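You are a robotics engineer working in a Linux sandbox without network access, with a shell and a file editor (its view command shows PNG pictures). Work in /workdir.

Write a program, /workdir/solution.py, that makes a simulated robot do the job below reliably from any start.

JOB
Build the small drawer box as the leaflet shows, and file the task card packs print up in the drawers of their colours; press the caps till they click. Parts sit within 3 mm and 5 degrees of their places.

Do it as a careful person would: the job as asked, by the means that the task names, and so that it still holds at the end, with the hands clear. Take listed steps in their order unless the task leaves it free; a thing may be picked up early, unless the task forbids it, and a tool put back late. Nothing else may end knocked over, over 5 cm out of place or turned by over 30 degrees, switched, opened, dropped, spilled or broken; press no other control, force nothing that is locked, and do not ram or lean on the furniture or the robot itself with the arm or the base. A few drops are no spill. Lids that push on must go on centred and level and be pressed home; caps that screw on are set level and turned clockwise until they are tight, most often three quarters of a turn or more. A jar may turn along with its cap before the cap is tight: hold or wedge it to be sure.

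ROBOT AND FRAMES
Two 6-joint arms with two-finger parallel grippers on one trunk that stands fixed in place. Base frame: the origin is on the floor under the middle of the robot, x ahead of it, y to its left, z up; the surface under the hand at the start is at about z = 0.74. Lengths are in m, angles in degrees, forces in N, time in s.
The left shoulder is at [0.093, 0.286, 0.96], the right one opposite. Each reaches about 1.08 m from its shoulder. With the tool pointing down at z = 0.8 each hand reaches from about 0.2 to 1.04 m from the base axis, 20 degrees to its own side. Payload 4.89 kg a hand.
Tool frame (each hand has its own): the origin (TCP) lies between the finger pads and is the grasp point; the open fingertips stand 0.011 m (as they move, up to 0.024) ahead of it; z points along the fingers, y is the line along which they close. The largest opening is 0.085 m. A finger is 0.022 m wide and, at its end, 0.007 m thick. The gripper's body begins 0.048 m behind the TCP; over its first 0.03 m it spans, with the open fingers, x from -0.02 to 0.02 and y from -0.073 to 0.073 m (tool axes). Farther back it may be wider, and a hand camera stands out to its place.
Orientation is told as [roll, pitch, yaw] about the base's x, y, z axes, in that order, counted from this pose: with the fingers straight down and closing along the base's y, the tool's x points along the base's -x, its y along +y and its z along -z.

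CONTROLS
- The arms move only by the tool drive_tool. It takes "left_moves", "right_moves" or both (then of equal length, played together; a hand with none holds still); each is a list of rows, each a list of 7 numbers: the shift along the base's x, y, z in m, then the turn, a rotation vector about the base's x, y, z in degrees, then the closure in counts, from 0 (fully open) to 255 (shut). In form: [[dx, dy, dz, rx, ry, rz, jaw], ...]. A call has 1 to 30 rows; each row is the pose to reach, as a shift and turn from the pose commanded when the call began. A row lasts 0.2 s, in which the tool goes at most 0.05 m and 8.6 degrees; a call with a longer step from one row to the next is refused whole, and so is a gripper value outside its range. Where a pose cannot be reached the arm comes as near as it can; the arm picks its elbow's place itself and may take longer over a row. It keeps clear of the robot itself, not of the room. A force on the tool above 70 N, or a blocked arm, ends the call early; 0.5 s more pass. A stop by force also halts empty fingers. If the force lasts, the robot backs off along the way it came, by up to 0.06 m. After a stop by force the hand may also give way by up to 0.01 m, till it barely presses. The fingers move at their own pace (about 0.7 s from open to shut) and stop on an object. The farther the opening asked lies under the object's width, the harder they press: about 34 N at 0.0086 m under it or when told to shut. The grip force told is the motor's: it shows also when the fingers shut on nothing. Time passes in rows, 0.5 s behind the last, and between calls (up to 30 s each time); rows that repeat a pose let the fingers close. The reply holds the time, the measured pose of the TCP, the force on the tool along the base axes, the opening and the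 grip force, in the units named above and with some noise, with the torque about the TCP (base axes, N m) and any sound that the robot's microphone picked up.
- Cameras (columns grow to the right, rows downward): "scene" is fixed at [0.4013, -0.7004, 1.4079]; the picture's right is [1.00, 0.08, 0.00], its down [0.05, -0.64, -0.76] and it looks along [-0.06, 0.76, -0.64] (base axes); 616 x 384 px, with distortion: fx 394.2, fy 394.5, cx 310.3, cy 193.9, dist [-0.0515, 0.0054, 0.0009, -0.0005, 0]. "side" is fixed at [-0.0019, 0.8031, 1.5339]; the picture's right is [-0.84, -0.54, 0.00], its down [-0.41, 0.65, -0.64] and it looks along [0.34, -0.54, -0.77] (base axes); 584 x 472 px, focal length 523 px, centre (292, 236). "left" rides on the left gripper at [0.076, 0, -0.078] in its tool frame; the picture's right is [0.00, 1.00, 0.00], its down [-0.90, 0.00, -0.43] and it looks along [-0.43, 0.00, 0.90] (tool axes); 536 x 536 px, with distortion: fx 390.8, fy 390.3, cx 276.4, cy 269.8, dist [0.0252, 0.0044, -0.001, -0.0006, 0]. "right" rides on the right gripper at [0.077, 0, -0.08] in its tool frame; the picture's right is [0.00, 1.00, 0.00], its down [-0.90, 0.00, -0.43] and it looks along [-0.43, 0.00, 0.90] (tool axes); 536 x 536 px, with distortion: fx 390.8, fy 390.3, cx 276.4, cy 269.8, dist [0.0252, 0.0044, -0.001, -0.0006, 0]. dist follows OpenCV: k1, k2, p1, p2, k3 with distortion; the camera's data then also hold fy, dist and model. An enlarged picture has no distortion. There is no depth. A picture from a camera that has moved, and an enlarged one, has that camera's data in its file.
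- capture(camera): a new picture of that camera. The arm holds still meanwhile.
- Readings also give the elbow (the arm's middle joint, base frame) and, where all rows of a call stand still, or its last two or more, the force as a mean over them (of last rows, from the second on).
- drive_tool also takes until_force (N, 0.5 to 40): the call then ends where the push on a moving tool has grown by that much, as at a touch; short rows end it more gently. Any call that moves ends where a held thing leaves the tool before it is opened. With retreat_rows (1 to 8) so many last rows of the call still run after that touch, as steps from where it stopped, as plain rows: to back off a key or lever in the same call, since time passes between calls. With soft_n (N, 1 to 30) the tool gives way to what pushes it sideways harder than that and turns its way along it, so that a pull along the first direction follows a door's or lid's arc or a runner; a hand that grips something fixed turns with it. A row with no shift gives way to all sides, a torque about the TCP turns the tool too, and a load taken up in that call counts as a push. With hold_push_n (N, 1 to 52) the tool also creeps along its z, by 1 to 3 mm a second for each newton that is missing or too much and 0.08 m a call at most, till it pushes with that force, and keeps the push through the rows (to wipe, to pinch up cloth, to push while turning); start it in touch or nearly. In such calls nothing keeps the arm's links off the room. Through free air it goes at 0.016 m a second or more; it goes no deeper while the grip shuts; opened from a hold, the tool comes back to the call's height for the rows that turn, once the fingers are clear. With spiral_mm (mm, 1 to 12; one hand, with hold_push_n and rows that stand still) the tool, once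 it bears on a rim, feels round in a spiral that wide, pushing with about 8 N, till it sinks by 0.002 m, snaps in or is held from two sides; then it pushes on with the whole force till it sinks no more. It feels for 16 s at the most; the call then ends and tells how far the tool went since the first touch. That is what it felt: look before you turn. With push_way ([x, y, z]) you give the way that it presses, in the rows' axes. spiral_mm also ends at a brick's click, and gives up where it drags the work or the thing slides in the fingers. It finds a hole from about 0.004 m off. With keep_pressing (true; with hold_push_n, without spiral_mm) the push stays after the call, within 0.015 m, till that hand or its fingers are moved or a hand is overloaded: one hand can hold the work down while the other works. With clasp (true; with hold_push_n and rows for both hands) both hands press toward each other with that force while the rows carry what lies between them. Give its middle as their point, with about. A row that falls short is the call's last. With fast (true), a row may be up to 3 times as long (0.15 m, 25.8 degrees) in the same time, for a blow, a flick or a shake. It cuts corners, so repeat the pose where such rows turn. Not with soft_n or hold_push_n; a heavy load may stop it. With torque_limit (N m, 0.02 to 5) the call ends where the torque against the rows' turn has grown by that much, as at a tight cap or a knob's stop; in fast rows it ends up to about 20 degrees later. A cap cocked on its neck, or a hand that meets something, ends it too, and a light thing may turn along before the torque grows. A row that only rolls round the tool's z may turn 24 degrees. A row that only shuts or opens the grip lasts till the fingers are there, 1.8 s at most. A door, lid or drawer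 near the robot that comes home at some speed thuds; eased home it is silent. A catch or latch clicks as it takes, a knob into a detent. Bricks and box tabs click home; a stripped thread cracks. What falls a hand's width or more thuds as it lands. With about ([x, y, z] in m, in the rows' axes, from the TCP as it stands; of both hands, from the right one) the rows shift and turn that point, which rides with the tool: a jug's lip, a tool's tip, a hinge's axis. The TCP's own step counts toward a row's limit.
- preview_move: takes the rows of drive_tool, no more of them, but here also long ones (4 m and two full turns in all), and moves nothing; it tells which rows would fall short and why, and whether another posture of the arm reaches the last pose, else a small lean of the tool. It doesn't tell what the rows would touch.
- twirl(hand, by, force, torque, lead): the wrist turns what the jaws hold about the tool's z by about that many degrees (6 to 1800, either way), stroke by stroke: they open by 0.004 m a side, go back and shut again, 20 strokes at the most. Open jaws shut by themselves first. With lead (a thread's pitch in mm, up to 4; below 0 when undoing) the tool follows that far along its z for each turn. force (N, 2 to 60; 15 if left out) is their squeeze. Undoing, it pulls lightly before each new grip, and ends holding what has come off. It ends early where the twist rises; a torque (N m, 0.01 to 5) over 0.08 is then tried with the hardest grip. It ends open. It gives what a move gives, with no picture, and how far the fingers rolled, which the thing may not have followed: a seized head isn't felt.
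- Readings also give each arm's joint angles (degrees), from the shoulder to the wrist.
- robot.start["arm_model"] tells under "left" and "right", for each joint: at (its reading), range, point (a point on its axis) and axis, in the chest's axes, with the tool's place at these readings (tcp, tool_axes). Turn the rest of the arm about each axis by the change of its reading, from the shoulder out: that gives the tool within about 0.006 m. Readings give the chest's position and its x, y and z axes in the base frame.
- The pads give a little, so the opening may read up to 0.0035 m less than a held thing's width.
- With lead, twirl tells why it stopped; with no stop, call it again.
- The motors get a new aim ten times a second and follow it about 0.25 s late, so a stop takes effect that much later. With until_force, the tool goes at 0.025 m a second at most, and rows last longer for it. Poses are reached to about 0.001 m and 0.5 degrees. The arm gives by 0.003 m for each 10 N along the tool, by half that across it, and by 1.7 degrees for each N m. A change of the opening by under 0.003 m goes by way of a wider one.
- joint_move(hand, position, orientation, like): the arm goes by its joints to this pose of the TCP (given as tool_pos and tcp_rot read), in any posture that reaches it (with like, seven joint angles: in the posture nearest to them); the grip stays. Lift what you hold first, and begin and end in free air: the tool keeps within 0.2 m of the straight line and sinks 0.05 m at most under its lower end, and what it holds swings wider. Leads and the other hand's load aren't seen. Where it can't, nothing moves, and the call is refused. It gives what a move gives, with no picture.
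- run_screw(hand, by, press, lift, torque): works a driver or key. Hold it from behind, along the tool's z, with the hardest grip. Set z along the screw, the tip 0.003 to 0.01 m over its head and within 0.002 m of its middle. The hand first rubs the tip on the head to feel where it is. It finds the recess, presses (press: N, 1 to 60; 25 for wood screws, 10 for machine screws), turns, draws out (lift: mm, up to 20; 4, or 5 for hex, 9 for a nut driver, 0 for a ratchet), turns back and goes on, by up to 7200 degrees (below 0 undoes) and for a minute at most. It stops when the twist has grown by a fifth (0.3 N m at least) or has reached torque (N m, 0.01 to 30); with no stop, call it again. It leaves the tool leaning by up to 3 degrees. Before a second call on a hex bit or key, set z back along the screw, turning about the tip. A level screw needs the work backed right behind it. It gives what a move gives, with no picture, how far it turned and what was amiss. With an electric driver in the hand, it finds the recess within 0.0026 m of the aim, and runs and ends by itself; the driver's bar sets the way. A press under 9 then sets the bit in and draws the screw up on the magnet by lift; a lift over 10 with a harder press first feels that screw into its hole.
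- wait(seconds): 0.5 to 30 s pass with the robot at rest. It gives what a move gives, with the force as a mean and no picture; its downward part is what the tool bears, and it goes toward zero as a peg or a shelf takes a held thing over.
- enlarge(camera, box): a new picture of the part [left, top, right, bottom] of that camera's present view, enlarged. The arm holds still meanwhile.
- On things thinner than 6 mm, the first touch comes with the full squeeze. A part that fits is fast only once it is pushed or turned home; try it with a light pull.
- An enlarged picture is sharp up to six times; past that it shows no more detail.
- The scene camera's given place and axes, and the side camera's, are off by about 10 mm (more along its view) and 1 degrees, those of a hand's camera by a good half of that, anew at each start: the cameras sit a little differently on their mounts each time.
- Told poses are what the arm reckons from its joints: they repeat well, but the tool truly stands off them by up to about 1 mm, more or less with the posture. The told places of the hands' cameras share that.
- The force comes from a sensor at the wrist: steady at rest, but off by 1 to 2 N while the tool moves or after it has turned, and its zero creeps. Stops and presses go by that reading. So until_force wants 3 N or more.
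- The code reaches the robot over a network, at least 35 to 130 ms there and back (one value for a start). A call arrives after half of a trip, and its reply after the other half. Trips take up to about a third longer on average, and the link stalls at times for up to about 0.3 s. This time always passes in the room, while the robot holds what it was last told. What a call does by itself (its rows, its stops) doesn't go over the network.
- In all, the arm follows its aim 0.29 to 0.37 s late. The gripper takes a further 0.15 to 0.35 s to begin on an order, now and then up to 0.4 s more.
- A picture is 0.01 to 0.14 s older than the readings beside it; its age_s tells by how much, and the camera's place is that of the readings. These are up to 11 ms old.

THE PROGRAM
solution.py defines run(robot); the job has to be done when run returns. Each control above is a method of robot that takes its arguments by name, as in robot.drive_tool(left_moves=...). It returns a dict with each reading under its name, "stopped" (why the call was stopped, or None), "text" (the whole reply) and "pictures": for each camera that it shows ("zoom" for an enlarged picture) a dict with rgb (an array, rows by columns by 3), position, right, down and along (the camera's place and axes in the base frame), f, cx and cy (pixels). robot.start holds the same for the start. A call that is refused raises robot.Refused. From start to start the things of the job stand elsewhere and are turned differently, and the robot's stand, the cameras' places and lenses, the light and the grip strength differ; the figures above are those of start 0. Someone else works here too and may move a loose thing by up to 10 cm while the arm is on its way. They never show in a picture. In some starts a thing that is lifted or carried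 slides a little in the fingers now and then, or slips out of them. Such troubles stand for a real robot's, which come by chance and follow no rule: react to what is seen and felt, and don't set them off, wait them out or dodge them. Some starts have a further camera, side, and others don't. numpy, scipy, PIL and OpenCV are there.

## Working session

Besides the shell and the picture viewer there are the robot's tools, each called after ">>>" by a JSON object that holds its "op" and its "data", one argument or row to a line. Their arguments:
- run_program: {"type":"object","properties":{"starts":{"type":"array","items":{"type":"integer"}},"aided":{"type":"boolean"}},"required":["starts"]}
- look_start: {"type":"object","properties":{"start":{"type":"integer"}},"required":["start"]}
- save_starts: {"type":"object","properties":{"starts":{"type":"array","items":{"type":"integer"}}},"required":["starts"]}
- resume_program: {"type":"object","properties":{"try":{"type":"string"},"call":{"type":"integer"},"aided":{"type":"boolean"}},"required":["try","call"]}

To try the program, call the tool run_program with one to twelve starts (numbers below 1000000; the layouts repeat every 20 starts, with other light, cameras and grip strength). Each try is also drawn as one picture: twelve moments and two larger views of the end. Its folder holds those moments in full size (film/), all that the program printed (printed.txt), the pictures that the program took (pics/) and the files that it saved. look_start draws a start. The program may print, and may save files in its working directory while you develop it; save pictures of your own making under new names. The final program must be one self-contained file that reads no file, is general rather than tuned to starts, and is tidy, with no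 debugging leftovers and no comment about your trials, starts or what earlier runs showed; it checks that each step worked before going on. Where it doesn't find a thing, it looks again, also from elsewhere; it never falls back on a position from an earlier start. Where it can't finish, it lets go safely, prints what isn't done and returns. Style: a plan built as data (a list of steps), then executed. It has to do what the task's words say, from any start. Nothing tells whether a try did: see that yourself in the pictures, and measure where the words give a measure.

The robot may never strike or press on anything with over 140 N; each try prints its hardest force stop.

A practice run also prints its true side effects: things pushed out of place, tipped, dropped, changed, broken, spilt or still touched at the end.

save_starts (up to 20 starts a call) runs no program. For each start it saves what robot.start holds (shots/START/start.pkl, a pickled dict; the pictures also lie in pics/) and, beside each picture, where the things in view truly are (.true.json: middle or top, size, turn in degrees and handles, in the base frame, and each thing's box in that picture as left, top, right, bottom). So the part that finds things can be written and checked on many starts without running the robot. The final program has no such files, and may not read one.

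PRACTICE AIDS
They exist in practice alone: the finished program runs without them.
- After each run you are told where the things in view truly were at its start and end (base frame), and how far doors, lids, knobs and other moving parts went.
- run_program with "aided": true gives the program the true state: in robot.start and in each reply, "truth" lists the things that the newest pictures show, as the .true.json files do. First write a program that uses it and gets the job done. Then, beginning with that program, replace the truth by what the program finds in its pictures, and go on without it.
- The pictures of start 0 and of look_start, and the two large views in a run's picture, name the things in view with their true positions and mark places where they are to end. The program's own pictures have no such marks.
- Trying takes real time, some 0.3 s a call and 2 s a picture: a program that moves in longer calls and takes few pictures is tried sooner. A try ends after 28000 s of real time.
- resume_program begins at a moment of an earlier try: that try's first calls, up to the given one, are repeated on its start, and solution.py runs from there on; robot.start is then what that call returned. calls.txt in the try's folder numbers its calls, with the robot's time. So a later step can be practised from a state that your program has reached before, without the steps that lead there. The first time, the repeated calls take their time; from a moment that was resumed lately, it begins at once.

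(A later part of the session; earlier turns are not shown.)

>>> {"op": "run_program", "data": {
  "starts": [4,12,13,14,15,16,17,18],
  "aided": true
}}

```text
start 4: the program ran to its end; ended at 1699 s after 989 calls; force stops 0; side effects: none; picture: runs/038_start4/film.png
truly, at the start (base frame, m): drawer box frame middle [0.461, 0.18, 0.818], turned -90.0 degrees; side panel middle [0.485, 0.026, 0.81], turned -90.0 degrees; side panel middle [0.485, -0.054, 0.81], turned -90.0 degrees; back panel middle [0.485, -0.012, 0.81], turned -90.0 degrees; green card drawer middle [0.567, 0.484, 0.758], turned -71.0 degrees; green task card pack middle [0.252, -0.161, 0.755], turned 26.0 degrees; green task card pack middle [0.451, -0.221, 0.755], turned 167.0 degrees; yellow card drawer middle [0.32, 0.516, 0.76], turned -69.0 degrees; yellow task card pack middle [0.228, 0.013, 0.755], turned -126.0 degrees; yellow task card pack middle [0.371, -0.256, 0.754], turned 15.0 degrees; pink card drawer middle [0.278, 0.236, 0.757], turned -46.0 degrees; pink task card pack middle [0.259, -0.277, 0.752], turned -122.0 degrees; pink task card pack middle [0.37, 0.019, 0.755], turned -88.0 degrees; blue card drawer middle [0.291, 0.38, 0.76], turned -90.0 degrees; blue task card pack middle [0.419, -0.12, 0.755], turned 108.0 degrees; blue task card pack middle [0.272, 0.104, 0.749], turned 137.0 degrees
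truly, at the end (base frame, m): drawer box frame middle [0.496, 0.202, 0.818], turned -97.0 degrees; side panel middle [0.503, 0.256, 0.816], turned -97.0 degrees; side panel middle [0.49, 0.148, 0.816], turned 83.0 degrees; back panel middle [0.544, 0.196, 0.816], turned -7.0 degrees; green card drawer middle [0.487, 0.203, 0.766], turned -97.0 degrees; green task card pack middle [0.499, 0.228, 0.765], turned -96.0 degrees; green task card pack middle [0.493, 0.176, 0.765], turned -96.0 degrees; yellow card drawer middle [0.488, 0.204, 0.799], turned -97.0 degrees; yellow task card pack middle [0.499, 0.228, 0.798], turned -94.0 degrees; yellow task card pack middle [0.492, 0.178, 0.798], turned -98.0 degrees; pink card drawer middle [0.488, 0.202, 0.832], turned -97.0 degrees; pink task card pack middle [0.492, 0.177, 0.831], turned -98.0 degrees; pink task card pack middle [0.499, 0.227, 0.831], turned -96.0 degrees; blue card drawer middle [0.487, 0.203, 0.865], turned -97.0 degrees; blue task card pack middle [0.493, 0.175, 0.864], turned -97.0 degrees; blue task card pack middle [0.499, 0.226, 0.864], turned -97.0 degrees
While trying to start the yellow drawer on its runners: the frame has caught the yellow drawer at its opening.
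While trying to start the yellow drawer on its runners: the yellow drawer is not where it was seen.
While trying to file pink pack 2: something slipped out of the left hand.
While trying to file blue pack 2: something slipped out of the left hand.
The box is built and the packs are filed.

start 12: the program ran to its end; ended at 2661 s after 1603 calls; force stops 0; side effects: none; picture: runs/038_start12/film.png
truly, at the start (base frame, m): drawer box frame middle [0.471, 0.067, 0.818], turned -176.0 degrees; side panel middle [0.485, -0.124, 0.81], turned -90.0 degrees; side panel middle [0.485, -0.204, 0.81], turned -90.0 degrees; back panel middle [0.485, -0.162, 0.81], turned -90.0 degrees; green card drawer middle [0.273, 0.082, 0.754], turned -12.0 degrees; green task card pack middle [0.247, -0.473, 0.749], turned 69.0 degrees; green task card pack middle [0.324, -0.192, 0.755], turned -28.0 degrees; yellow card drawer middle [0.265, 0.431, 0.76], turned -72.0 degrees; yellow task card pack middle [0.337, -0.278, 0.755], turned -94.0 degrees; yellow task card pack middle [0.364, -0.464, 0.749], turned -78.0 degrees; pink card drawer middle [0.449, 0.392, 0.76], turned -94.0 degrees; pink task card pack middle [0.299, -0.378, 0.755], turned 102.0 degrees; pink task card pack middle [0.339, -0.067, 0.752], turned 98.0 degrees; blue card drawer middle [0.291, 0.23, 0.76], turned -90.0 degrees; blue task card pack middle [0.239, -0.288, 0.755], turned -94.0 degrees; blue task card pack middle [0.25, -0.037, 0.749], turned 0.0 degrees
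truly, at the end (base frame, m): drawer box frame middle [0.461, 0.031, 0.818], turned -93.0 degrees; side panel middle [0.458, -0.024, 0.816], turned 87.0 degrees; side panel middle [0.464, 0.085, 0.817], turned -93.0 degrees; back panel middle [0.508, 0.029, 0.816], turned -3.0 degrees; green card drawer middle [0.452, 0.032, 0.766], turned -93.0 degrees; green task card pack middle [0.459, 0.006, 0.765], turned -93.0 degrees; green task card pack middle [0.461, 0.057, 0.765], turned -92.0 degrees; yellow card drawer middle [0.393, 0.034, 0.797], turned -93.0 degrees; yellow task card pack middle [0.4, 0.008, 0.797], turned -93.0 degrees; yellow task card pack middle [0.403, 0.059, 0.797], turned -93.0 degrees; pink card drawer middle [0.449, 0.392, 0.76], turned -94.0 degrees; pink task card pack middle [0.299, -0.378, 0.755], turned 102.0 degrees; pink task card pack middle [0.339, -0.067, 0.752], turned 98.0 degrees; blue card drawer middle [0.291, 0.23, 0.76], turned -90.0 degrees; blue task card pack middle [0.239, -0.288, 0.755], turned -94.0 degrees; blue task card pack middle [0.25, -0.037, 0.749], turned 0.0 degrees
While trying to start the yellow drawer on its runners: the yellow drawer is not where it was seen.
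While trying to centre yellow pack 2: the yellow pack is not to be seen in its drawer.
While trying to centre yellow pack 2: the yellow pack is not to be seen in its drawer.
While trying to find what has moved: the yellow pack is not to be seen.
While trying to find what has moved: the yellow pack is not to be seen.
While trying to file yellow pack 2: the yellow pack is out of reach.
While trying to file yellow pack 2: the yellow pack is out of reach.
While trying to find what has moved: the yellow pack is not to be seen.
While trying to find what has moved: the yellow pack is not to be seen.
While trying to file yellow pack 2: the yellow pack is out of reach.
While trying to find what has moved: the yellow pack is not to be seen.
While trying to find what has moved: the yellow pack is not to be seen.
While trying to file yellow pack 2: the yellow pack is out of reach.
While trying to find what has moved: the yellow pack is not to be seen.
While trying to find what has moved: the yellow pack is not to be seen.
While trying to file yellow pack 2: the yellow pack is out of reach.
While trying to centre yellow pack 2: the yellow pack is not to be seen in its drawer.
While trying to file yellow pack 2: the yellow pack is out of reach.
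While trying to file yellow pack 2: the yellow pack is out of reach.
While trying to file yellow pack 2: the yellow pack is out of reach.
While trying to centre yellow pack 2: the yellow pack is not to be seen in its drawer.
While trying to find what has moved: the yellow pack is not to be seen.
Not done: file yellow pack 2; centre yellow pack 2; shut the yellow drawer; start the pink drawer on its runners; file pink pack 1; file pink pack 2; centre pink pack 1; centre pink pack 2; shut the pink drawer; start the blue drawer on its runners; file blue pack 1; file blue pack 2; centre blue pack 1; centre blue pack 2; shut the blue drawer; set the top plate on the pins; press on cap 1; press on cap 2; press on cap 3; press on cap 4.

start 13: the program ran to its end; ended at 1792 s after 1044 calls; force stops 0; side effects: none; picture: runs/038_start13/film.png
truly, at the start (base frame, m): drawer box frame middle [0.528, 0.155, 0.818], turned -96.0 degrees; side panel middle [0.535, -0.024, 0.81], turned -90.0 degrees; side panel middle [0.535, -0.104, 0.81], turned -90.0 degrees; back panel middle [0.535, -0.062, 0.81], turned -90.0 degrees; green card drawer middle [0.483, 0.328, 0.76], turned -89.0 degrees; green task card pack middle [0.423, 0.027, 0.752], turned 93.0 degrees; green task card pack middle [0.281, -0.314, 0.753], turned 98.0 degrees; yellow card drawer middle [0.307, 0.552, 0.76], turned -34.0 degrees; yellow task card pack middle [0.332, 0.022, 0.753], turned -75.0 degrees; yellow task card pack middle [0.303, -0.097, 0.755], turned 132.0 degrees; pink card drawer middle [0.625, 0.415, 0.758], turned -87.0 degrees; pink task card pack middle [0.309, -0.228, 0.755], turned 90.0 degrees; pink task card pack middle [0.396, 0.126, 0.749],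 turned 27.0 degrees; blue card drawer middle [0.341, 0.347, 0.76], turned -17.0 degrees; blue task card pack middle [0.485, -0.381, 0.749], turned -106.0 degrees; blue task card pack middle [0.42, -0.183, 0.755], turned -88.0 degrees
truly, at the end (base frame, m): drawer box frame middle [0.487, 0.144, 0.818], turned -90.0 degrees; side panel middle [0.487, 0.199, 0.816], turned -90.0 degrees; side panel middle [0.487, 0.09, 0.816], turned 90.0 degrees; back panel middle [0.534, 0.144, 0.816], turned 0.0 degrees; green card drawer middle [0.479, 0.144, 0.766], turned -89.0 degrees; green task card pack middle [0.489, 0.12, 0.765], turned -90.0 degrees; green task card pack middle [0.487, 0.17, 0.765], turned -89.0 degrees; yellow card drawer middle [0.479, 0.144, 0.799], turned -90.0 degrees; yellow task card pack middle [0.487, 0.118, 0.798], turned -90.0 degrees; yellow task card pack middle [0.487, 0.169, 0.798], turned -89.0 degrees; pink card drawer middle [0.478, 0.144, 0.832], turned -90.0 degrees; pink task card pack middle [0.485, 0.169, 0.831], turned -89.0 degrees; pink task card pack middle [0.485, 0.118, 0.831], turned -91.0 degrees; blue card drawer middle [0.479, 0.144, 0.865], turned -90.0 degrees; blue task card pack middle [0.488, 0.17, 0.864], turned -89.0 degrees; blue task card pack middle [0.488, 0.119, 0.864], turned -90.0 degrees
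While trying to start the green drawer on its runners: something slipped out of the left hand.
While trying to file yellow pack 2: something slipped out of the right hand.
While trying to shut the yellow drawer: the yellow drawer is not to be seen in its place.
While trying to file pink pack 2: something slipped out of the right hand.
While trying to file blue pack 1: something slipped out of the right hand.
While trying to file blue pack 2: something slipped out of the right hand.
While trying to press on cap 4: something slipped out of the left hand.
While trying to press on cap 4: the cap does not click.
The box is built and the packs are filed.

start 14: the program ran to its end; ended at 1582 s after 943 calls; force stops 0; side effects: none; picture: runs/038_start14/film.png
truly, at the start (base frame, m): drawer box frame middle [0.508, -0.006, 0.818], turned -77.0 degrees; side panel middle [0.532, -0.155, 0.81], turned -88.0 degrees; side panel middle [0.535, -0.235, 0.81], turned -88.0 degrees; back panel middle [0.533, -0.193, 0.81], turned -88.0 degrees; green card drawer middle [0.469, 0.191, 0.76], turned 101.0 degrees; green task card pack middle [0.439, -0.515, 0.749], turned 2.0 degrees; green task card pack middle [0.368, -0.008, 0.749], turned 147.0 degrees; yellow card drawer middle [0.291, 0.328, 0.76], turned 89.0 degrees; yellow task card pack middle [0.439, -0.267, 0.755], turned 138.0 degrees; yellow task card pack middle [0.312, -0.281, 0.755], turned 64.0 degrees; pink card drawer middle [0.466, 0.33, 0.76], turned -90.0 degrees; pink task card pack middle [0.351, -0.501, 0.749], turned 107.0 degrees; pink task card pack middle [0.319, -0.102, 0.752], turned -103.0 degrees; blue card drawer middle [0.341, 0.18, 0.76], turned -90.0 degrees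; blue task card pack middle [0.287, -0.398, 0.755], turned -173.0 degrees; blue task card pack middle [0.39, -0.379, 0.755], turned -37.0 degrees
truly, at the end (base frame, m): drawer box frame middle [0.482, 0.003, 0.818], turned -88.0 degrees; side panel middle [0.481, 0.057, 0.816], turned -88.0 degrees; side panel middle [0.484, -0.052, 0.816], turned 92.0 degrees; back panel middle [0.53, 0.004, 0.816], turned 2.0 degrees; green card drawer middle [0.473, 0.003, 0.766], turned -88.0 degrees; green task card pack middle [0.481, 0.029, 0.765], turned -87.0 degrees; green task card pack middle [0.483, -0.023, 0.765], turned -88.0 degrees; yellow card drawer middle [0.474, 0.003, 0.799], turned -88.0 degrees; yellow task card pack middle [0.482, -0.022, 0.798], turned -88.0 degrees; yellow task card pack middle [0.48, 0.028, 0.798], turned -88.0 degrees; pink card drawer middle [0.474, 0.003, 0.832], turned -88.0 degrees; pink task card pack middle [0.483, -0.022, 0.831], turned -88.0 degrees; pink task card pack middle [0.48, 0.029, 0.831], turned -87.0 degrees; blue card drawer middle [0.473, 0.003, 0.865], turned -88.0 degrees; blue task card pack middle [0.481, 0.03, 0.864], turned -87.0 degrees; blue task card pack middle [0.483, -0.023, 0.864], turned -88.0 degrees
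While trying to stand the frame with its front to the robot: the frame does not lie where it was put.
While trying to start the yellow drawer on its runners: the yellow drawer is not where it was seen.
While trying to press on cap 3: the cap does not sit in its place.
The box is built and the packs are filed.

start 15: the program ran to its end; ended at 1473 s after 978 calls; force stops 0; side effects: none; picture: runs/038_start15/film.png
truly, at the start (base frame, m): drawer box frame middle [0.463, 0.024, 0.818], turned -177.0 degrees; side panel middle [0.535, -0.124, 0.81], turned -90.0 degrees; side panel middle [0.535, -0.204, 0.81], turned -90.0 degrees; back panel middle [0.535, -0.162, 0.81], turned -90.0 degrees; green card drawer middle [0.487, 0.181, 0.76], turned 12.0 degrees; green task card pack middle [0.341, -0.269, 0.755], turned 101.0 degrees; green task card pack middle [0.42, -0.207, 0.755], turned -88.0 degrees; yellow card drawer middle [0.306, 0.353, 0.76], turned -93.0 degrees; yellow task card pack middle [0.277, -0.177, 0.755], turned -90.0 degrees; yellow task card pack middle [0.339, -0.473, 0.749], turned -56.0 degrees; pink card drawer middle [0.466, 0.38, 0.76], turned -90.0 degrees; pink task card pack middle [0.306, -0.072, 0.753], turned 116.0 degrees; pink task card pack middle [0.539, -0.408, 0.753], turned 93.0 degrees; blue card drawer middle [0.342, 0.23, 0.76], turned -90.0 degrees; blue task card pack middle [0.298, 0.018, 0.749], turned -149.0 degrees; blue task card pack middle [0.507, -0.269, 0.755], turned 169.0 degrees
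truly, at the end (base frame, m): drawer box frame middle [0.519, 0.01, 0.818], turned -86.0 degrees; side panel middle [0.515, 0.065, 0.816], turned -86.0 degrees; side panel middle [0.523, -0.044, 0.817], turned 94.0 degrees; back panel middle [0.566, 0.013, 0.816], turned 4.0 degrees; green card drawer middle [0.511, 0.009, 0.766], turned -86.0 degrees; green task card pack middle [0.517, 0.035, 0.765], turned -86.0 degrees; green task card pack middle [0.522, -0.015, 0.765], turned -87.0 degrees; yellow card drawer middle [0.452, 0.005, 0.797], turned -85.0 degrees; yellow task card pack middle [0.463, -0.019, 0.797], turned -85.0 degrees; yellow task card pack middle [0.458, 0.031, 0.797], turned -85.0 degrees; pink card drawer middle [0.466, 0.38, 0.76], turned -90.0 degrees; pink task card pack middle [0.306, -0.071, 0.753], turned 116.0 degrees; pink task card pack middle [0.539, -0.408, 0.753], turned 93.0 degrees; blue card drawer middle [0.341, 0.23, 0.76], turned -90.0 degrees; blue task card pack middle [0.298, 0.018, 0.749], turned -149.0 degrees; blue task card pack middle [0.507, -0.269, 0.755], turned 169.0 degrees
While trying to stand the frame with its front to the robot: the frame is not where it was seen.
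While trying to centre yellow pack 1: the yellow pack is not to be seen in its drawer.
While trying to find what has moved: the yellow pack is not to be seen.
While trying to find what has moved: the yellow pack is not to be seen.
While trying to find what has moved: the yellow pack is not to be seen.
While trying to find what has moved: the yellow pack is not to be seen.
While trying to find what has moved: the yellow pack is not to be seen.
While trying to find what has moved: the yellow pack is not to be seen.
While trying to find what has moved: the yellow pack is not to be seen.
While trying to find what has moved: the yellow pack is not to be seen.
Not done: find what has moved; file yellow pack 1; centre yellow pack 1; shut the yellow drawer; start the pink drawer on its runners; file pink pack 1; file pink pack 2; centre pink pack 1; centre pink pack 2; shut the pink drawer; start the blue drawer on its runners; file blue pack 1; file blue pack 2; centre blue pack 1; centre blue pack 2; shut the blue drawer; set the top plate on the pins; press on cap 1; press on cap 2; press on cap 3; press on cap 4.

start 16: the program ran to its end; ended at 1511 s after 915 calls; force stops 0; side effects: none; picture: runs/038_start16/film.png
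truly, at the start (base frame, m): drawer box frame middle [0.512, 0.069, 0.818], turned 81.0 degrees; side panel middle [0.535, -0.074, 0.81], turned -90.0 degrees; side panel middle [0.535, -0.154, 0.81], turned -90.0 degrees; back panel middle [0.535, -0.112, 0.81], turned -90.0 degrees; green card drawer middle [0.457, 0.267, 0.76], turned 20.0 degrees; green task card pack middle [0.258, -0.234, 0.752], turned -5.0 degrees; green task card pack middle [0.327, -0.036, 0.754], turned 9.0 degrees; yellow card drawer middle [0.341, 0.43, 0.76], turned -90.0 degrees; yellow task card pack middle [0.304, -0.139, 0.755], turned -87.0 degrees; yellow task card pack middle [0.42, -0.309, 0.755], turned -88.0 degrees; pink card drawer middle [0.652, 0.47, 0.757], turned -155.0 degrees; pink task card pack middle [0.264, -0.36, 0.753], turned 155.0 degrees; pink task card pack middle [0.399, -0.229, 0.755], turned 82.0 degrees; blue card drawer middle [0.297, 0.289, 0.76], turned -68.0 degrees; blue task card pack middle [0.409, -0.427, 0.749], turned -161.0 degrees; blue task card pack middle [0.3, 0.058, 0.749], turned -56.0 degrees
truly, at the end (base frame, m): drawer box frame middle [0.533, 0.1, 0.818], turned -90.0 degrees; side panel middle [0.534, 0.154, 0.816], turned -90.0 degrees; side panel middle [0.533, 0.045, 0.816], turned 90.0 degrees; back panel middle [0.581, 0.1, 0.816], turned -1.0 degrees; green card drawer middle [0.525, 0.1, 0.766], turned -90.0 degrees; green task card pack middle [0.533, 0.126, 0.765], turned -90.0 degrees; green task card pack middle [0.533, 0.074, 0.765], turned -90.0 degrees; yellow card drawer middle [0.524, 0.1, 0.799], turned -90.0 degrees; yellow task card pack middle [0.531, 0.074, 0.798], turned -91.0 degrees; yellow task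 card pack middle [0.531, 0.125, 0.798], turned -89.0 degrees; pink card drawer middle [0.525, 0.1, 0.832], turned -90.0 degrees; pink task card pack middle [0.532, 0.126, 0.831], turned -90.0 degrees; pink task card pack middle [0.533, 0.075, 0.831], turned -91.0 degrees; blue card drawer middle [0.525, 0.099, 0.865], turned -90.0 degrees; blue task card pack middle [0.534, 0.073, 0.864], turned -89.0 degrees; blue task card pack middle [0.532, 0.125, 0.864], turned -91.0 degrees
While trying to file green pack 1: something slipped out of the right hand.
While trying to file green pack 2: something slipped out of the right hand.
While trying to start the pink drawer on its runners: something slipped out of the left hand.
While trying to start the blue drawer on its runners: something slipped out of the left hand.
While trying to press on cap 4: the cap is not where it was seen.
The box is built and the packs are filed.

start 17: the program ran to its end; ended at 1040 s after 654 calls; force stops 0; side effects: none; picture: runs/038_start17/film.png
truly, at the start (base frame, m): drawer box frame middle [0.514, 0.05, 0.818], turned -87.0 degrees; side panel middle [0.535, -0.074, 0.81], turned -90.0 degrees; side panel middle [0.535, -0.154, 0.81], turned -90.0 degrees; back panel middle [0.535, -0.112, 0.81], turned -90.0 degrees; green card drawer middle [0.482, 0.277, 0.76], turned -89.0 degrees; green task card pack middle [0.286, -0.25, 0.755], turned 173.0 degrees; green task card pack middle [0.42, -0.157, 0.755], turned -88.0 degrees; yellow card drawer middle [0.319, 0.371, 0.76], turned 9.0 degrees; yellow task card pack middle [0.3, 0.013, 0.749], turned -61.0 degrees; yellow task card pack middle [0.42, -0.309, 0.755], turned -88.0 degrees; pink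 card drawer middle [0.479, 0.427, 0.76], turned -89.0 degrees; pink task card pack middle [0.409, -0.419, 0.749], turned 29.0 degrees; pink task card pack middle [0.278, -0.159, 0.755], turned 114.0 degrees; blue card drawer middle [0.346, 0.204, 0.76], turned 113.0 degrees; blue task card pack middle [0.318, -0.354, 0.754], turned 28.0 degrees; blue task card pack middle [0.377, -0.245, 0.755], turned -106.0 degrees
truly, at the end (base frame, m): drawer box frame middle [0.507, 0.064, 0.818], turned -84.0 degrees; side panel middle [0.501, 0.118, 0.817], turned -83.0 degrees; side panel middle [0.513, 0.01, 0.817], turned 96.0 degrees; back panel middle [0.554, 0.069, 0.816], turned 6.0 degrees; green card drawer middle [0.498, 0.062, 0.766], turned -84.0 degrees; green task card pack middle [0.503, 0.088, 0.765], turned -83.0 degrees; green task card pack middle [0.509, 0.038, 0.765], turned -84.0 degrees; yellow card drawer middle [0.439, 0.055, 0.797], turned -83.0 degrees; yellow task card pack middle [0.451, 0.033, 0.796], turned -82.0 degrees; yellow task card pack middle [0.44, 0.079, 0.796], turned -82.0 degrees; pink card drawer middle [0.479, 0.427, 0.76], turned -89.0 degrees; pink task card pack middle [0.409, -0.419, 0.749], turned 29.0 degrees; pink task card pack middle [0.278, -0.159, 0.755], turned 114.0 degrees; blue card drawer middle [0.346, 0.204, 0.76], turned 113.0 degrees; blue task card pack middle [0.318, -0.354, 0.754], turned 28.0 degrees; blue task card pack middle [0.377, -0.245, 0.755], turned -106.0 degrees
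While trying to centre yellow pack 1: the yellow pack is not to be seen in its drawer.
While trying to start the yellow drawer on its runners: the yellow drawer is not where it was seen.
While trying to start the yellow drawer on its runners: the yellow drawer is not where it was seen.
While trying to start the yellow drawer on its runners: the yellow drawer is not where it was seen.
While trying to start the yellow drawer on its runners: the yellow drawer is not where it was seen.
While trying to start the yellow drawer on its runners: the yellow drawer is not where it was seen.
While trying to start the yellow drawer on its runners: the yellow drawer is not where it was seen.
While trying to start the yellow drawer on its runners: the yellow drawer is not where it was seen.
While trying to start the yellow drawer on its runners: the yellow drawer is not where it was seen.
Not done: start the yellow drawer on its runners; centre yellow pack 1; centre yellow pack 2; shut the yellow drawer; start the pink drawer on its runners; file pink pack 1; file pink pack 2; centre pink pack 1; centre pink pack 2; shut the pink drawer; start the blue drawer on its runners; file blue pack 1; file blue pack 2; centre blue pack 1; centre blue pack 2; shut the blue drawer; set the top plate on the pins; press on cap 1; press on cap 2; press on cap 3; press on cap 4.

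start 18: the program ran to its end; ended at 746 s after 466 calls; force stops 0; side effects: none; picture: runs/038_start18/film.png
truly, at the start (base frame, m): drawer box frame middle [0.583, 0.2, 0.818], turned -81.0 degrees; side panel middle [0.635, 0.026, 0.81], turned -90.0 degrees; side panel middle [0.635, -0.054, 0.81], turned -90.0 degrees; back panel middle [0.635, -0.012, 0.81], turned -90.0 degrees; green card drawer middle [0.793, 0.498, 0.754], turned -177.0 degrees; green task card pack middle [0.465, -0.15, 0.755], turned 36.0 degrees; green task card pack middle [0.41, 0.18, 0.749], turned -51.0 degrees; yellow card drawer middle [0.4, 0.521, 0.76], turned -54.0 degrees; yellow task card pack middle [0.373, 0.041, 0.755], turned -10.0 degrees; yellow task card pack middle [0.509, -0.268, 0.753], turned -178.0 degrees; pink card drawer middle [0.566, 0.53, 0.76], turned -90.0 degrees; pink task card pack middle [0.433, -0.334, 0.749], turned -170.0 degrees; pink task card pack middle [0.542, 0.074, 0.753], turned -94.0 degrees; blue card drawer middle [0.397, 0.312, 0.76], turned -104.0 degrees; blue task card pack middle [0.513, -0.022, 0.755], turned 106.0 degrees; blue task card pack middle [0.554, -0.108, 0.755], turned -94.0 degrees
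truly, at the end (base frame, m): drawer box frame middle [0.642, 0.19, 0.818], turned -88.0 degrees; side panel middle [0.641, 0.244, 0.816], turned -88.0 degrees; side panel middle [0.645, 0.136, 0.817], turned 92.0 degrees; back panel middle [0.69, 0.192, 0.816], turned -178.0 degrees; green card drawer middle [0.567, 0.184, 0.765], turned -83.0 degrees; green task card pack middle [0.574, 0.209, 0.765], turned -82.0 degrees; green task card pack middle [0.582, 0.16, 0.765], turned -83.0 degrees; yellow card drawer middle [0.4, 0.521, 0.76], turned -54.0 degrees; yellow task card pack middle [0.373, 0.041, 0.755], turned -10.0 degrees; yellow task card pack middle [0.509, -0.268, 0.753], turned -178.0 degrees; pink card drawer middle [0.566, 0.53, 0.76], turned -90.0 degrees; pink task card pack middle [0.433, -0.334, 0.749], turned -170.0 degrees; pink task card pack middle [0.542, 0.074, 0.753], turned -94.0 degrees; blue card drawer middle [0.397, 0.312, 0.76], turned -104.0 degrees; blue task card pack middle [0.513, -0.022, 0.755], turned 106.0 degrees; blue task card pack middle [0.554, -0.108, 0.755], turned -94.0 degrees
While trying to start the green drawer on its runners: the green drawer is not where it was seen.
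While trying to start the green drawer on its runners: the green drawer is not where it was seen.
While trying to start the green drawer on its runners: the green drawer is not where it was seen.
While trying to start the green drawer on its runners: the green drawer is not where it was seen.
While trying to start the green drawer on its runners: the green drawer is not where it was seen.
While trying to start the green drawer on its runners: the green drawer is not where it was seen.
While trying to start the green drawer on its runners: the green drawer is not where it was seen.
While trying to start the green drawer on its runners: the green drawer is not where it was seen.
Not done: start the green drawer on its runners; shut the green drawer; start the yellow drawer on its runners; file yellow pack 1; file yellow pack 2; centre yellow pack 1; centre yellow pack 2; shut the yellow drawer; start the pink drawer on its runners; file pink pack 1; file pink pack 2; centre pink pack 1; centre pink pack 2; shut the pink drawer; start the blue drawer on its runners; file blue pack 1; file blue pack 2; centre blue pack 1; centre blue pack 2; shut the blue drawer; set the top plate on the pins; press on cap 1; press on cap 2; press on cap 3; press on cap 4.
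```

```bash
cd /workdir; cat lg.sh fl.sh fails.sh; cat sf.py; ./fails.sh 038 | cut -c1-230 | grep -v "^$" | awk '!seen[$0]++' | head -80
```

```text
#!/bin/bash
# lg.sh START "from step text" [max lines]
f=$(ls -d /workdir/runs/*_start$1 | tail -1)/log.txt
sed -n "/STEP.*$2/,\$p" $f | sed -E 's/  +/ /g; s/\[ /[/g; s/ \]/]/g; s/\{.until_force.: ([0-9]+)\}/uf\1/; s/stopped in row [0-9]+ \([a-z]+ hand\): /STOP /' | cut -c1-170 | head -n ${3:-150}
#!/bin/bash
sed -E 's/  +/ /g; s/\[ /[/g; s/ \]/]/g; s/\{.until_force.: ([0-9]+)\}/uf\1/; s/stopped in row [0-9]+ \([a-z]+ hand\): /STOP /' | awk '/ measure /{if(m++)next} !/ measure /{m=0} {print}' | cut -c1-${1:-120}
#!/bin/bash
# fails.sh RUNNO
for d in /workdir/runs/$1_*; do echo "== $(basename $d)"; grep -E "FAIL|^END|Error" $d/log.txt | sed -E "s/Setback\(//; s/ \{.drive_tool.*//; s/[']//g; s/  +/ /g" | cut -c1-${2:-170}; done
# sf.py RUN fit numbers... : draws fits ; vN draws plain view
exec(open('/workdir/off.py').read())
KINDS={'frame':FRAME,'side':SIDE,'back':BACK,'drawer':DRAWER,'pack':PACK,'plate':PLATE,'cap':CAP}
def rundir(r): return sorted(glob.glob(f'/workdir/runs/{r}*'))[0] if not r.startswith('s') else sorted(glob.glob(f'/workdir/runs/*_start{r[1:]}'))[-1]
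def getview(R,n):
    d=pickle.load(open(f'{R}/v/{n}.pkl','rb')); h=fake(d['hand']); h.pose,h.gap=d['pose'],d['gap']
    try: h.mount,h.white=pickle.load(open(f'{R}/v/hands.pkl','rb'))[h.name]
    except FileNotFoundError: pass
    v=View(h,dict(d['picture'],rgb=cv2.imdecode(d['picture']['png'],1))); v.truth=d['truth']; v.n=n; return v
def getfit(R,k):
    f=pickle.load(open(f'{R}/v/f{k}.pkl','rb')); f['views']=[getview(R,n) for n in f['views']]
    if isinstance(f['name'],str): f['shape']=KINDS[f['name']].shape
    else: f['shape']=Shape([],[]); f['shape'].__dict__.update(f['name'])
    f['others']=[(Shape(s,[]),p) for s,p in f['others']]; return f
def refit(f,**kw): return fit(f['shape'],f['guess'],f['views'],kw.get('spread',f['spread']),f['others'],**f['kw'])
def show(v,f=None,pose=None,S=536,label=''):
    sc=S/536; im=cv2.resize((255*(v.rgb/255)**.7).astype('u1')[:,:,::-1],(S,S),interpolation=cv2.INTER_CUBIC if sc>=1 else cv2.INTER_AREA)
    if f:
        _,px,nn=edge_samples(f['shape'],f['pose'] if pose is None else pose,v,f['others'],True)
        if len(px):
            off=np.abs(v.edge_table(px,nn,5)[0][:,10])
            for p,o in zip(px,off): cv2.circle(im,tuple(int(round(x*16)) for x in (p+.5)*sc-.5),14,(0,255,0) if o<1.2 else (0,0,255),-1,16,4)
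    cv2.putText(im,f'{label} v{v.n}',(4,16),0,.5,(0,255,255),1,16); return im
if __name__=='__main__':
    import os
    R=rundir(sys.argv[1]); ims=[]; S=int(os.environ.get('S',500))
    for a in sys.argv[2:]:
        if a[0]=='v': ims.append(show(getview(R,int(a[1:])),S=S))
        else: f=getfit(R,int(a)); ims+=[show(v,f,S=S,label='f'+a) for v in f['views']]
    sheet(ims,min(len(ims),1610//S))
== 038_start12
 FAIL start the yellow drawer on its runners : the yellow drawer is not where it was seen) [start_drawer:1794, lay_aside:1590, _tk:2137, take:1421, lose:1434]
 FAIL centre yellow pack 2 : the yellow pack is not to be seen in its drawer) [centre_pack:1887, measure_pack:1827, lose:1434]
 FAIL centre yellow pack 2 : the yellow pack is not to be seen in its drawer) [centre_pack:1878, measure_pack:1827, lose:1434]
 FAIL find what has moved : the yellow pack is not to be seen) [find_strays:1733, find_again:1344]
 FAIL file yellow pack 2 : the yellow pack is out of reach) [file_pack:1838, fetch:1605, lay_aside:1594, lose:1434]
END t=4151 cpu=549 pics=446 {preview_move: (493, 551), drive_tool: (664, 2317), capture: (294, 378), enlarge: (152, 186)}
== 038_start13
 FAIL start the green drawer on its runners : something slipped out of the left hand) [start_drawer:1799, travel:1233, route:1223, drive:176]
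 FAIL file yellow pack 2 : something slipped out of the right hand) [file_pack:1839, travel:1233, route:1223, drive:176]
 FAIL shut the yellow drawer : the yellow drawer is not to be seen in its place) [shut_drawer:1929, measure_drawer:1628, lose:1434]
 FAIL file pink pack 2 : something slipped out of the right hand) [file_pack:1838, fetch:1603, lift:1566, move:183, drive:176]
 FAIL file blue pack 1 : something slipped out of the right hand) [file_pack:1839, travel:1233, route:1223, drive:176]
 FAIL file blue pack 2 : something slipped out of the right hand) [file_pack:1839, travel:1233, route:1223, drive:176]
 FAIL press on cap 4 : something slipped out of the left hand) [press_cap:1949, fetch:1605, lay_aside:1593, lay_down:1574, move:183, drive:176]
 FAIL press on cap 4 : the cap does not click) [press_cap:1962]
END t=2972 cpu=261 pics=221 {preview_move: (222, 244), drive_tool: (601, 2039), capture: (105, 141), enlarge: (116, 132)}
== 038_start14
 FAIL stand the frame with its front to the robot : the frame does not lie where it was put) [stand_frame:1744, lay_down:1582, lose:1434]
 FAIL press on cap 3 : the cap does not sit in its place) [press_cap:1960, leave_seated:1668, check_seated:1683]
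END t=2369 cpu=156 pics=198 {preview_move: (194, 133), drive_tool: (551, 1719), capture: (77, 101), enlarge: (121, 136)}
== 038_start15
 FAIL stand the frame with its front to the robot : the frame is not where it was seen) [stand_frame:1744, fetch:1601, _tk:2137, take:1421, lose:1434]
 FAIL centre yellow pack 1 : the yellow pack is not to be seen in its drawer) [centre_pack:1887, measure_pack:1827, lose:1434]
END t=2203 cpu=233 pics=265 {preview_move: (285, 214), drive_tool: (428, 1315), capture: (182, 217), enlarge: (83, 92)}
== 038_start16
 FAIL file green pack 1 : something slipped out of the right hand) [file_pack:1839, travel:1233, route:1223, drive:176]
 FAIL file green pack 2 : something slipped out of the right hand) [file_pack:1838, fetch:1605, lay_aside:1593, lay_down:1572, travel:1233, route:1223, drive:176]
 FAIL start the pink drawer on its runners : something slipped out of the left hand) [start_drawer:1799, travel:1233, route:1223, drive:176]
 FAIL start the blue drawer on its runners : something slipped out of the left hand) [start_drawer:1799, travel:1233, route:1223, drive:176]
 FAIL press on cap 4 : the cap is not where it was seen) [press_cap:1949, fetch:1601, _tk:2137, take:1421, lose:1434]
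END t=2296 cpu=188 pics=195 {preview_move: (199, 161), drive_tool: (521, 1586), capture: (89, 117), enlarge: (106, 122)}
== 038_start17
END t=1624 cpu=123 pics=151 {preview_move: (159, 103), drive_tool: (344, 1072), capture: (62, 83), enlarge: (89, 108)}
== 038_start18
 FAIL start the green drawer on its runners : the green drawer is not where it was seen) [start_drawer:1794, lay_aside:1590, _tk:2137, take:1421, lose:1434]
END t=1201 cpu=104 pics=108 {preview_move: (116, 78), drive_tool: (242, 753), capture: (47, 63), enlarge: (61, 70)}
== 038_start4
 FAIL start the yellow drawer on its runners : the frame has caught the yellow drawer at its opening) [start_drawer:1809, lose:1434]
 FAIL file pink pack 2 : something slipped out of the left hand) [file_pack:1839, travel:1233, route:1223, drive:176]
 FAIL file blue pack 2 : something slipped out of the left hand) [file_pack:1839, travel:1233, route:1223, drive:176]
END t=2684 cpu=176 pics=200 {preview_move: (223, 174), drive_tool: (566, 1949), capture: (90, 119), enlarge: (110, 132)}
```

```bash
cd /workdir && ./lg.sh 18 "centre green pack\|shut the green" 110 | ./fl.sh 150
```

```text
STEP centre green pack 1 t=801 cpu=82 call=267
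 #269 route r [328.7 -692.5 1080.3] F[1. 0.6 1.7] g85.2 
 #270 route r [290.2 -849.9 1079.5] F[1.9 -0.4 1.7] g85.2 
 #273 route l [511.4 328.2 1079.1] F[-3.7 3.3 3.3] g85.2 
 #274 route l [578.1 169.8 875.] F[-3.8 3.8 4.7] g85.2 
 fit321 shown drawer v[62] s=0.95 n=375 d=[0.3 0.3 0.8 -0.7 -0.2 0.1] at [578.2 186.5 752.1]
 fit322 settle_flat pack v[62] s=0.88 n=136 d=[-0. -0. -0.1 0. -0. -0.] at [582.3 163.3 756.6]
 #276 centre_pack l [579. 169.6 875.2] F[-4.9 4.4 3.9] g7.2 
 #277 centre_pack l [579. 169.5 810.4] F[-4.2 3.5 3.2] g7.2 
 #278 centre_pack l [578.8 169.5 800.5] F[0.7 0.5 0.7] g7.2 uf3 STOP the force on the tool changed by as much as was asked; the 
 #279 centre_pack l [578. 168.2 800.3] F[0.6 2. 3.5] g7.2 
 #280 rise l [577.5 167. 864.4] F[0. 0.3 0.] g7.2 
 #281 rise l [577.6 167.4 864.4] F[0. 0.6 -0.3] g85.2 
 fit323 shown drawer v[63] s=0.91 n=353 d=[1.9 -0.2 0.1 -0.3 0.1 2.5] at [578.2 184.6 752.2]
 fit324 settle_flat pack v[63] s=0.94 n=143 d=[-0.9 0.1 -0.1 -0. 0. -0.8] at [582.5 160.4 756.8]
 SEAT centre green pack 1 [24.6 1.3 4.4 -0. 0. -0.8]
STEP start the green drawer on its runners t=846 cpu=83 call=282
 #285 route l [530.7 201.5 871.3] F[1.3 -1.7 -1.1] g85.2 
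 #286 route l [529.5 202.2 847.4] F[1.4 -1.1 -1.1] g85.2 
 fit325 close_look drawer v[64] s=0.92 n=292 d=[-0.4 -0.2 -0.3 1. 0.1 -0.] at [577.9 185. 751.9]
 #288 approach l [529.6 202.2 847.5] F[0.8 -1. -1.1] g21.6 
 #289 approach l [529.7 201.3 816.9] F[0.8 -1.3 -1.] g21.6 
 #290 approach l [531.7 202.4 789.6] F[-0.5 0. 1.1] g21.6 uf8 STOP the force on the tool changed by as much as was asked; the c 
 #291 rise l [527.8 202.1 854.4] F[0.7 0.1 -0.7] g21.6 
 #292 rise l [527.8 202. 854.5] F[0.3 -0.6 -0.8] g85.2 
 FAIL start the green drawer on its runners : Setback('the green drawer is not where it was seen') ['start_drawer:1794', 'lay_aside:1590', '_tk:2137',
STEP find what has moved t=872 cpu=85 call=292
 #294 route l [566.9 110.2 1040.] F[-0.5 -0.1 -0.7] g85.2 
 #297 route l [544.2 226. 1039.5] F[0.8 -1.5 -0.6] g85.2 
 fit326 close_look drawer v[65, 66] s=0.62 n=505 d=[3.7 -7.5 -0.5 3.5 0.4 4.7] at [576.7 185.2 751.5]
 #300 route l [545.3 216.6 1040.5] F[1.2 -0.5 -1.1] g85.2 
 #303 route l [569.4 18.9 1040.1] F[0.1 -1. 0.1] g85.2 
 #306 route l [718.2 247.1 1040.3] F[4.2 -5.6 -4.4] g85.2 
 #309 route l [537.6 143.3 1039.3] F[4.9 -3.9 -3.7] g85.2 
 fit327 sweep drawer x1 s=0.85 n=1303 d=[0.3 0.2 -0.9 9.6 -0.8 -0.1] at [578.3 184.7 751.]
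STEP start the green drawer on its runners t=904 cpu=86 call=310
 #313 route l [513.4 200.4 836.1] F[7.7 -5.8 -6.3] g85.2 
 fit328 close_look drawer v[71] s=0.93 n=361 d=[0.3 0.2 0.2 0.6 -0.3 -0.] at [578.5 184.5 751.3]
 #315 approach l [513.4 200.4 836.1] F[7.1 -5.6 -6.2] g22.4 
 #316 approach l [516. 200.2 823.6] F[6.7 -5.5 -6.8] g22.4 
 #317 approach l [524.1 200.6 785.8] F[-0.3 -0.2 0.8] g22.4 uf8 STOP the force on the tool changed by as much as was asked; the c 
 #318 rise l [509.7 199.4 848.5] F[0.4 0.5 0.2] g22.4 
 #319 rise l [509.8 199.4 848.6] F[0.6 0.6 0.4] g85.2 
 FAIL start the green drawer on its runners : Setback('the green drawer is not where it was seen') ['start_drawer:1794', 'lay_aside:1590', '_tk:2137',
STEP find what has moved t=924 cpu=88 call=319
 #321 route l [583.8 200. 1039.6] F[-0.4 0.3 0.2] g85.2 
 #324 route l [506.7 325. 1040.8] F[0. -1.9 0.] g85.2 
 fit329 close_look drawer v[72, 73] s=0.66 n=551 d=[3.9 -7.8 -1.4 3.2 -0. 4.5] at [576.4 184.9 750.6]
 #327 route l [507. 316.8 1039.7] F[0.9 -1.4 -0.5] g85.2 
 #330 route l [586.8 124.1 1040.3] F[-0.6 0.2 -0.2] g85.2 
 #333 route l [719.7 246.7 1039.7] F[-2.1 0.8 2.5] g85.2 
 #336 route l [537.5 143.1 1040.4] F[-2.5 2.4 2.2] g85.2 
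 fit330 sweep drawer x1 s=0.80 n=1276 d=[-0.4 -0.1 -0.4 -0.8 0.3 0.1] at [578.4 184.9 750.9]
STEP start the green drawer on its runners t=957 cpu=90 call=337
 #340 route l [519.4 154.9 837.4] F[-5.9 6.1 6.7] g85.2 
 fit331 close_look drawer v[78] s=0.92 n=360 d=[0.1 -0.3 0.4 0.9 -0.1 0.] at [578. 184.7 751.2]
 #342 approach l [519.4 154.9 837.5] F[-5.9 6.2 6.7] g21.6 
 #343 approach l [521.6 154.2 822.8] F[-6.1 6.7 6.8] g21.6 
 #344 approach l [530. 155.2 786.6] F[-0.1 -1. -0.2] g21.6 uf8 STOP the force on the tool changed by as much as was asked; the c 
 #345 rise l [514.1 153.5 849.4] F[0.9 -0.8 -0.9] g21.6 
 #346 rise l [514.3 153.4 849.8] F[0.6 -0.7 -1.2] g85.2 
 FAIL start the green drawer on its runners : Setback('the green drawer is not where it was seen') ['start_drawer:1794', 'lay_aside:1590', '_tk:2137',
STEP find what has moved t=978 cpu=91 call=346
 #348 route l [529.1 125.5 1039.7] F[-1.2 -0.1 0.5] g85.2 
 #351 route l [591.8 233.9 1039.7] F[-0.5 -0.8 0.4] g85.2 
 fit332 close_look drawer v[79, 80] s=0.92 n=733 d=[3.7 -6. -0.4 12.2 -0.3 7.7] at [578.2 185.1 751.6]
STEP start the green drawer on its runners t=989 cpu=92 call=352
 #355 route l [538.2 174.8 1040.] F[4.8 -5.2 -5.5] g85.2 
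 #356 route l [519.9 154.8 838.] F[6.7 -6.9 -6.3] g85.2 
 fit333 close_look drawer v[81] s=0.93 n=306 d=[0.3 0.3 -0.7 1.6 0.1 -0.2] at [578.7 184.9 750.9]
 #358 approach l [519.9 154.9 838.1] F[6.7 -6.8 -6.9] g22.4 
 #359 approach l [521.2 154.1 823.4] F[6.4 -6.6 -6.3] g22.4 
 #360 approach l [529.6 156.4 786.5] F[-0.8 -1.2 0.5] g22.0 uf8 STOP the force on the tool changed by as much as was asked; the c 
 #361 rise l [513.8 154. 849.3] F[0.1 0.4 0.4] g22.4 
 #362 rise l [513.9 154. 849.4] F[0.1 0.3 -0.3] g84.8 
 FAIL start the green drawer on its runners : Setback('the green drawer is not where it was seen') ['start_drawer:1794', 'lay_aside:1590', '_tk:2137',
STEP find what has moved t=1014 cpu=93 call=362
 #364 route l [584.2 200.5 1039.7] F[-0.2 -0.4 0.3] g84.8 
 #367 route l [506.2 325.1 1040.] F[0.5 -1. -0.4] g84.8 
 fit334 close_look drawer v[82, 83] s=0.65 n=541 d=[4. -7.6 -0.7 3.6 0.1 4.5] at [576.6 184.9 751.3]
 #370 route l [507.7 316.8 1040.2] F[-0.3 -1.4 -0.6] g84.8 
 #373 route l [587.2 124.8 1040.3] F[0.1 0.6 -0.7] g84.8 
 #376 route l [719.4 247.6 1039.7] F[-2.8 1.2 1.7] g84.8 
 #379 route l [537.9 143.4 1040.2] F[-2.3 2. 2.1] g84.8 
 fit335 sweep drawer x1 s=0.80 n=1251 d=[-0.1 -0.6 -0.3 -1.4 0.2 0.2] at [578.1 184.9 750.5]
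 agree 0.79
STEP start the green drawer on its runners t=1042 cpu=95 call=380
 #383 route l [514.6 194.7 836.8] F[-5.7 6.5 5.5] g84.8 
 fit336 close_look drawer v[88] s=0.90 n=323 d=[0.1 0.3 0.6 0.8 -0.2 -0.] at [578.3 184.9 751.1]
 #385 approach l [514.6 194.7 836.9] F[-6.2 6.5 5.5] g22.4 
 #386 approach l [515.9 195.2 822.6] F[-6.5 5.7 5.5] g22.4 
 #387 approach l [524.2 195.9 787.4] F[0.4 0.3 1.5] g22.4 uf8 STOP the force on the tool changed by as much as was asked; the c 
 #388 rise l [509.6 194. 850.4] F[0.3 0.1 0.2] g22.4 
 #389 rise l [509.7 194. 850.4] F[0.3 0.2 -0.1] g85.2 
 FAIL start the green drawer on its runners : Setback('the green drawer is not where it was seen') ['start_drawer:1794', 'lay_aside:1590', '_tk:2137',
STEP find what has moved t=1061 cpu=97 call=389
 #391 route l [566.4 109.9 1039.8] F[0.1 0.5 0.2] g85.2 
 #394 route l [545.2 225.6 1039.9] F[1.6 -0.8 -0.7] g85.2 
 fit337 close_look drawer v[89, 90] s=0.63 n=523 d=[4.1 -7.8 -1.9 2.9 -0.2 4.6] at [576.4 184.8 750.1]
 #397 route l [545. 217.3 1040.7] F[0.8 -0.1 -0.7] g85.2 
 #400 route l [569.6 17.9 1039.9] F[0. 0.1 0.1] g85.2 
 #403 route l [719.2 248.1 1040.2] F[4.2 -5.1 -3.8] g85.2 
 #406 route l [537.6 142.9 1039.9] F[4.7 -3.4 -3.7] g85.2 
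 fit338 sweep drawer x1 s=0.87 n=1357 d=[-0.2 -0.2 -0.5 -0.7 0. -0.] at [578.2 185. 750.6]
STEP start the green drawer on its runners t=1090 cpu=98 call=407
 #410 route l [513.8 200.4 836.] F[0.4 0.8 -0.4] g85.2 
 fit339 close_look drawer v[95] s=0.90 n=303 d=[-0. 0.1 0.6 0.7 -0. 0.] at [578.2 185. 751.3]
 #412 approach l [513.8 200.4 836.1] F[0.6 0.7 -0.8] g22.4 
 #413 approach l [516. 200.4 823.2] F[1. 0.4 -0.4] g22.4 
 #414 approach l [523.2 201.5 785.6] F[-1.3 0.2 2.4] g22.4 uf8 STOP the force on the tool changed by as much as was asked; the c 
```

```bash
cd /workdir && grep -E "STEP|SEAT|FAIL" runs/038_start18/log.txt | cut -c1-150 | sed -n 8,26p;  grep -E "STEP|SEAT|FAIL" runs/038_start17/log.txt | cut -c1-150 | sed -n '/yellow/,$p' | head -24
```

```text
  SEAT slide in the left side panel [ -58.8    0.1   12.    -0.    -0.  -180. ]
STEP start the green drawer on its runners t=599 cpu=74 call=189
  SEAT start the green drawer on its runners [  0.2 -58.6  12.5   2.7   0.    0.3]
STEP file green pack 1 t=679 cpu=78 call=222
  SEAT file green pack 1 [23.6  2.4  4.4 -0.   0.  -1. ]
STEP file green pack 2 t=729 cpu=80 call=243
  SEAT file green pack 2 [-24.6   0.2   4.4  -0.   -0.    0.4]
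STEP centre green pack 1 t=801 cpu=82 call=267
  SEAT centre green pack 1 [24.6  1.3  4.4 -0.   0.  -0.8]
STEP start the green drawer on its runners t=846 cpu=83 call=282
  FAIL start the green drawer on its runners : Setback('the green drawer is not where it was seen') ['start_drawer:1794', 'lay_aside:1590', '_tk:2137'
STEP find what has moved t=872 cpu=85 call=292
STEP start the green drawer on its runners t=904 cpu=86 call=310
  FAIL start the green drawer on its runners : Setback('the green drawer is not where it was seen') ['start_drawer:1794', 'lay_aside:1590', '_tk:2137'
STEP find what has moved t=924 cpu=88 call=319
STEP start the green drawer on its runners t=957 cpu=90 call=337
  FAIL start the green drawer on its runners : Setback('the green drawer is not where it was seen') ['start_drawer:1794', 'lay_aside:1590', '_tk:2137'
STEP find what has moved t=978 cpu=91 call=346
STEP start the green drawer on its runners t=989 cpu=92 call=352
STEP start the yellow drawer on its runners t=862 cpu=85 call=291
  SEAT start the yellow drawer on its runners [  0.8 -57.8  43.5   4.    0.    0.4]
STEP file yellow pack 1 t=952 cpu=88 call=326
  SEAT file yellow pack 1 [26.  -1.3  4.4 -0.   0.   0.5]
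STEP file yellow pack 2 t=1008 cpu=90 call=348
  SEAT file yellow pack 2 [-25.   -2.5   4.4  -0.    0.    0.3]
STEP centre yellow pack 1 t=1053 cpu=92 call=369
  FAIL centre yellow pack 1 : Setback('the yellow pack is not to be seen in its drawer') ['centre_pack:1887', 'measure_pack:1827', 'lose:1434']
STEP find what has moved t=1110 cpu=94 call=393
STEP centre yellow pack 1 t=1118 cpu=94 call=399
  SEAT centre yellow pack 1 [23.6  0.4  4.   0.6  0.1  0.2]
STEP start the yellow drawer on its runners t=1181 cpu=97 call=429
  FAIL start the yellow drawer on its runners : Setback('the yellow drawer is not where it was seen') ['start_drawer:1794', 'lay_aside:1590', '_tk:213
STEP find what has moved t=1202 cpu=98 call=439
STEP start the yellow drawer on its runners t=1233 cpu=100 call=457
  FAIL start the yellow drawer on its runners : Setback('the yellow drawer is not where it was seen') ['start_drawer:1794', 'lay_aside:1590', '_tk:213
STEP find what has moved t=1255 cpu=101 call=466
STEP start the yellow drawer on its runners t=1293 cpu=103 call=486
  FAIL start the yellow drawer on its runners : Setback('the yellow drawer is not where it was seen') ['start_drawer:1794', 'lay_aside:1590', '_tk:213
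STEP find what has moved t=1313 cpu=104 call=495
STEP start the yellow drawer on its runners t=1343 cpu=106 call=513
  FAIL start the yellow drawer on its runners : Setback('the yellow drawer is not where it was seen') ['start_drawer:1794', 'lay_aside:1590', '_tk:213
STEP find what has moved t=1361 cpu=107 call=522
STEP start the yellow drawer on its runners t=1390 cpu=109 call=540
```

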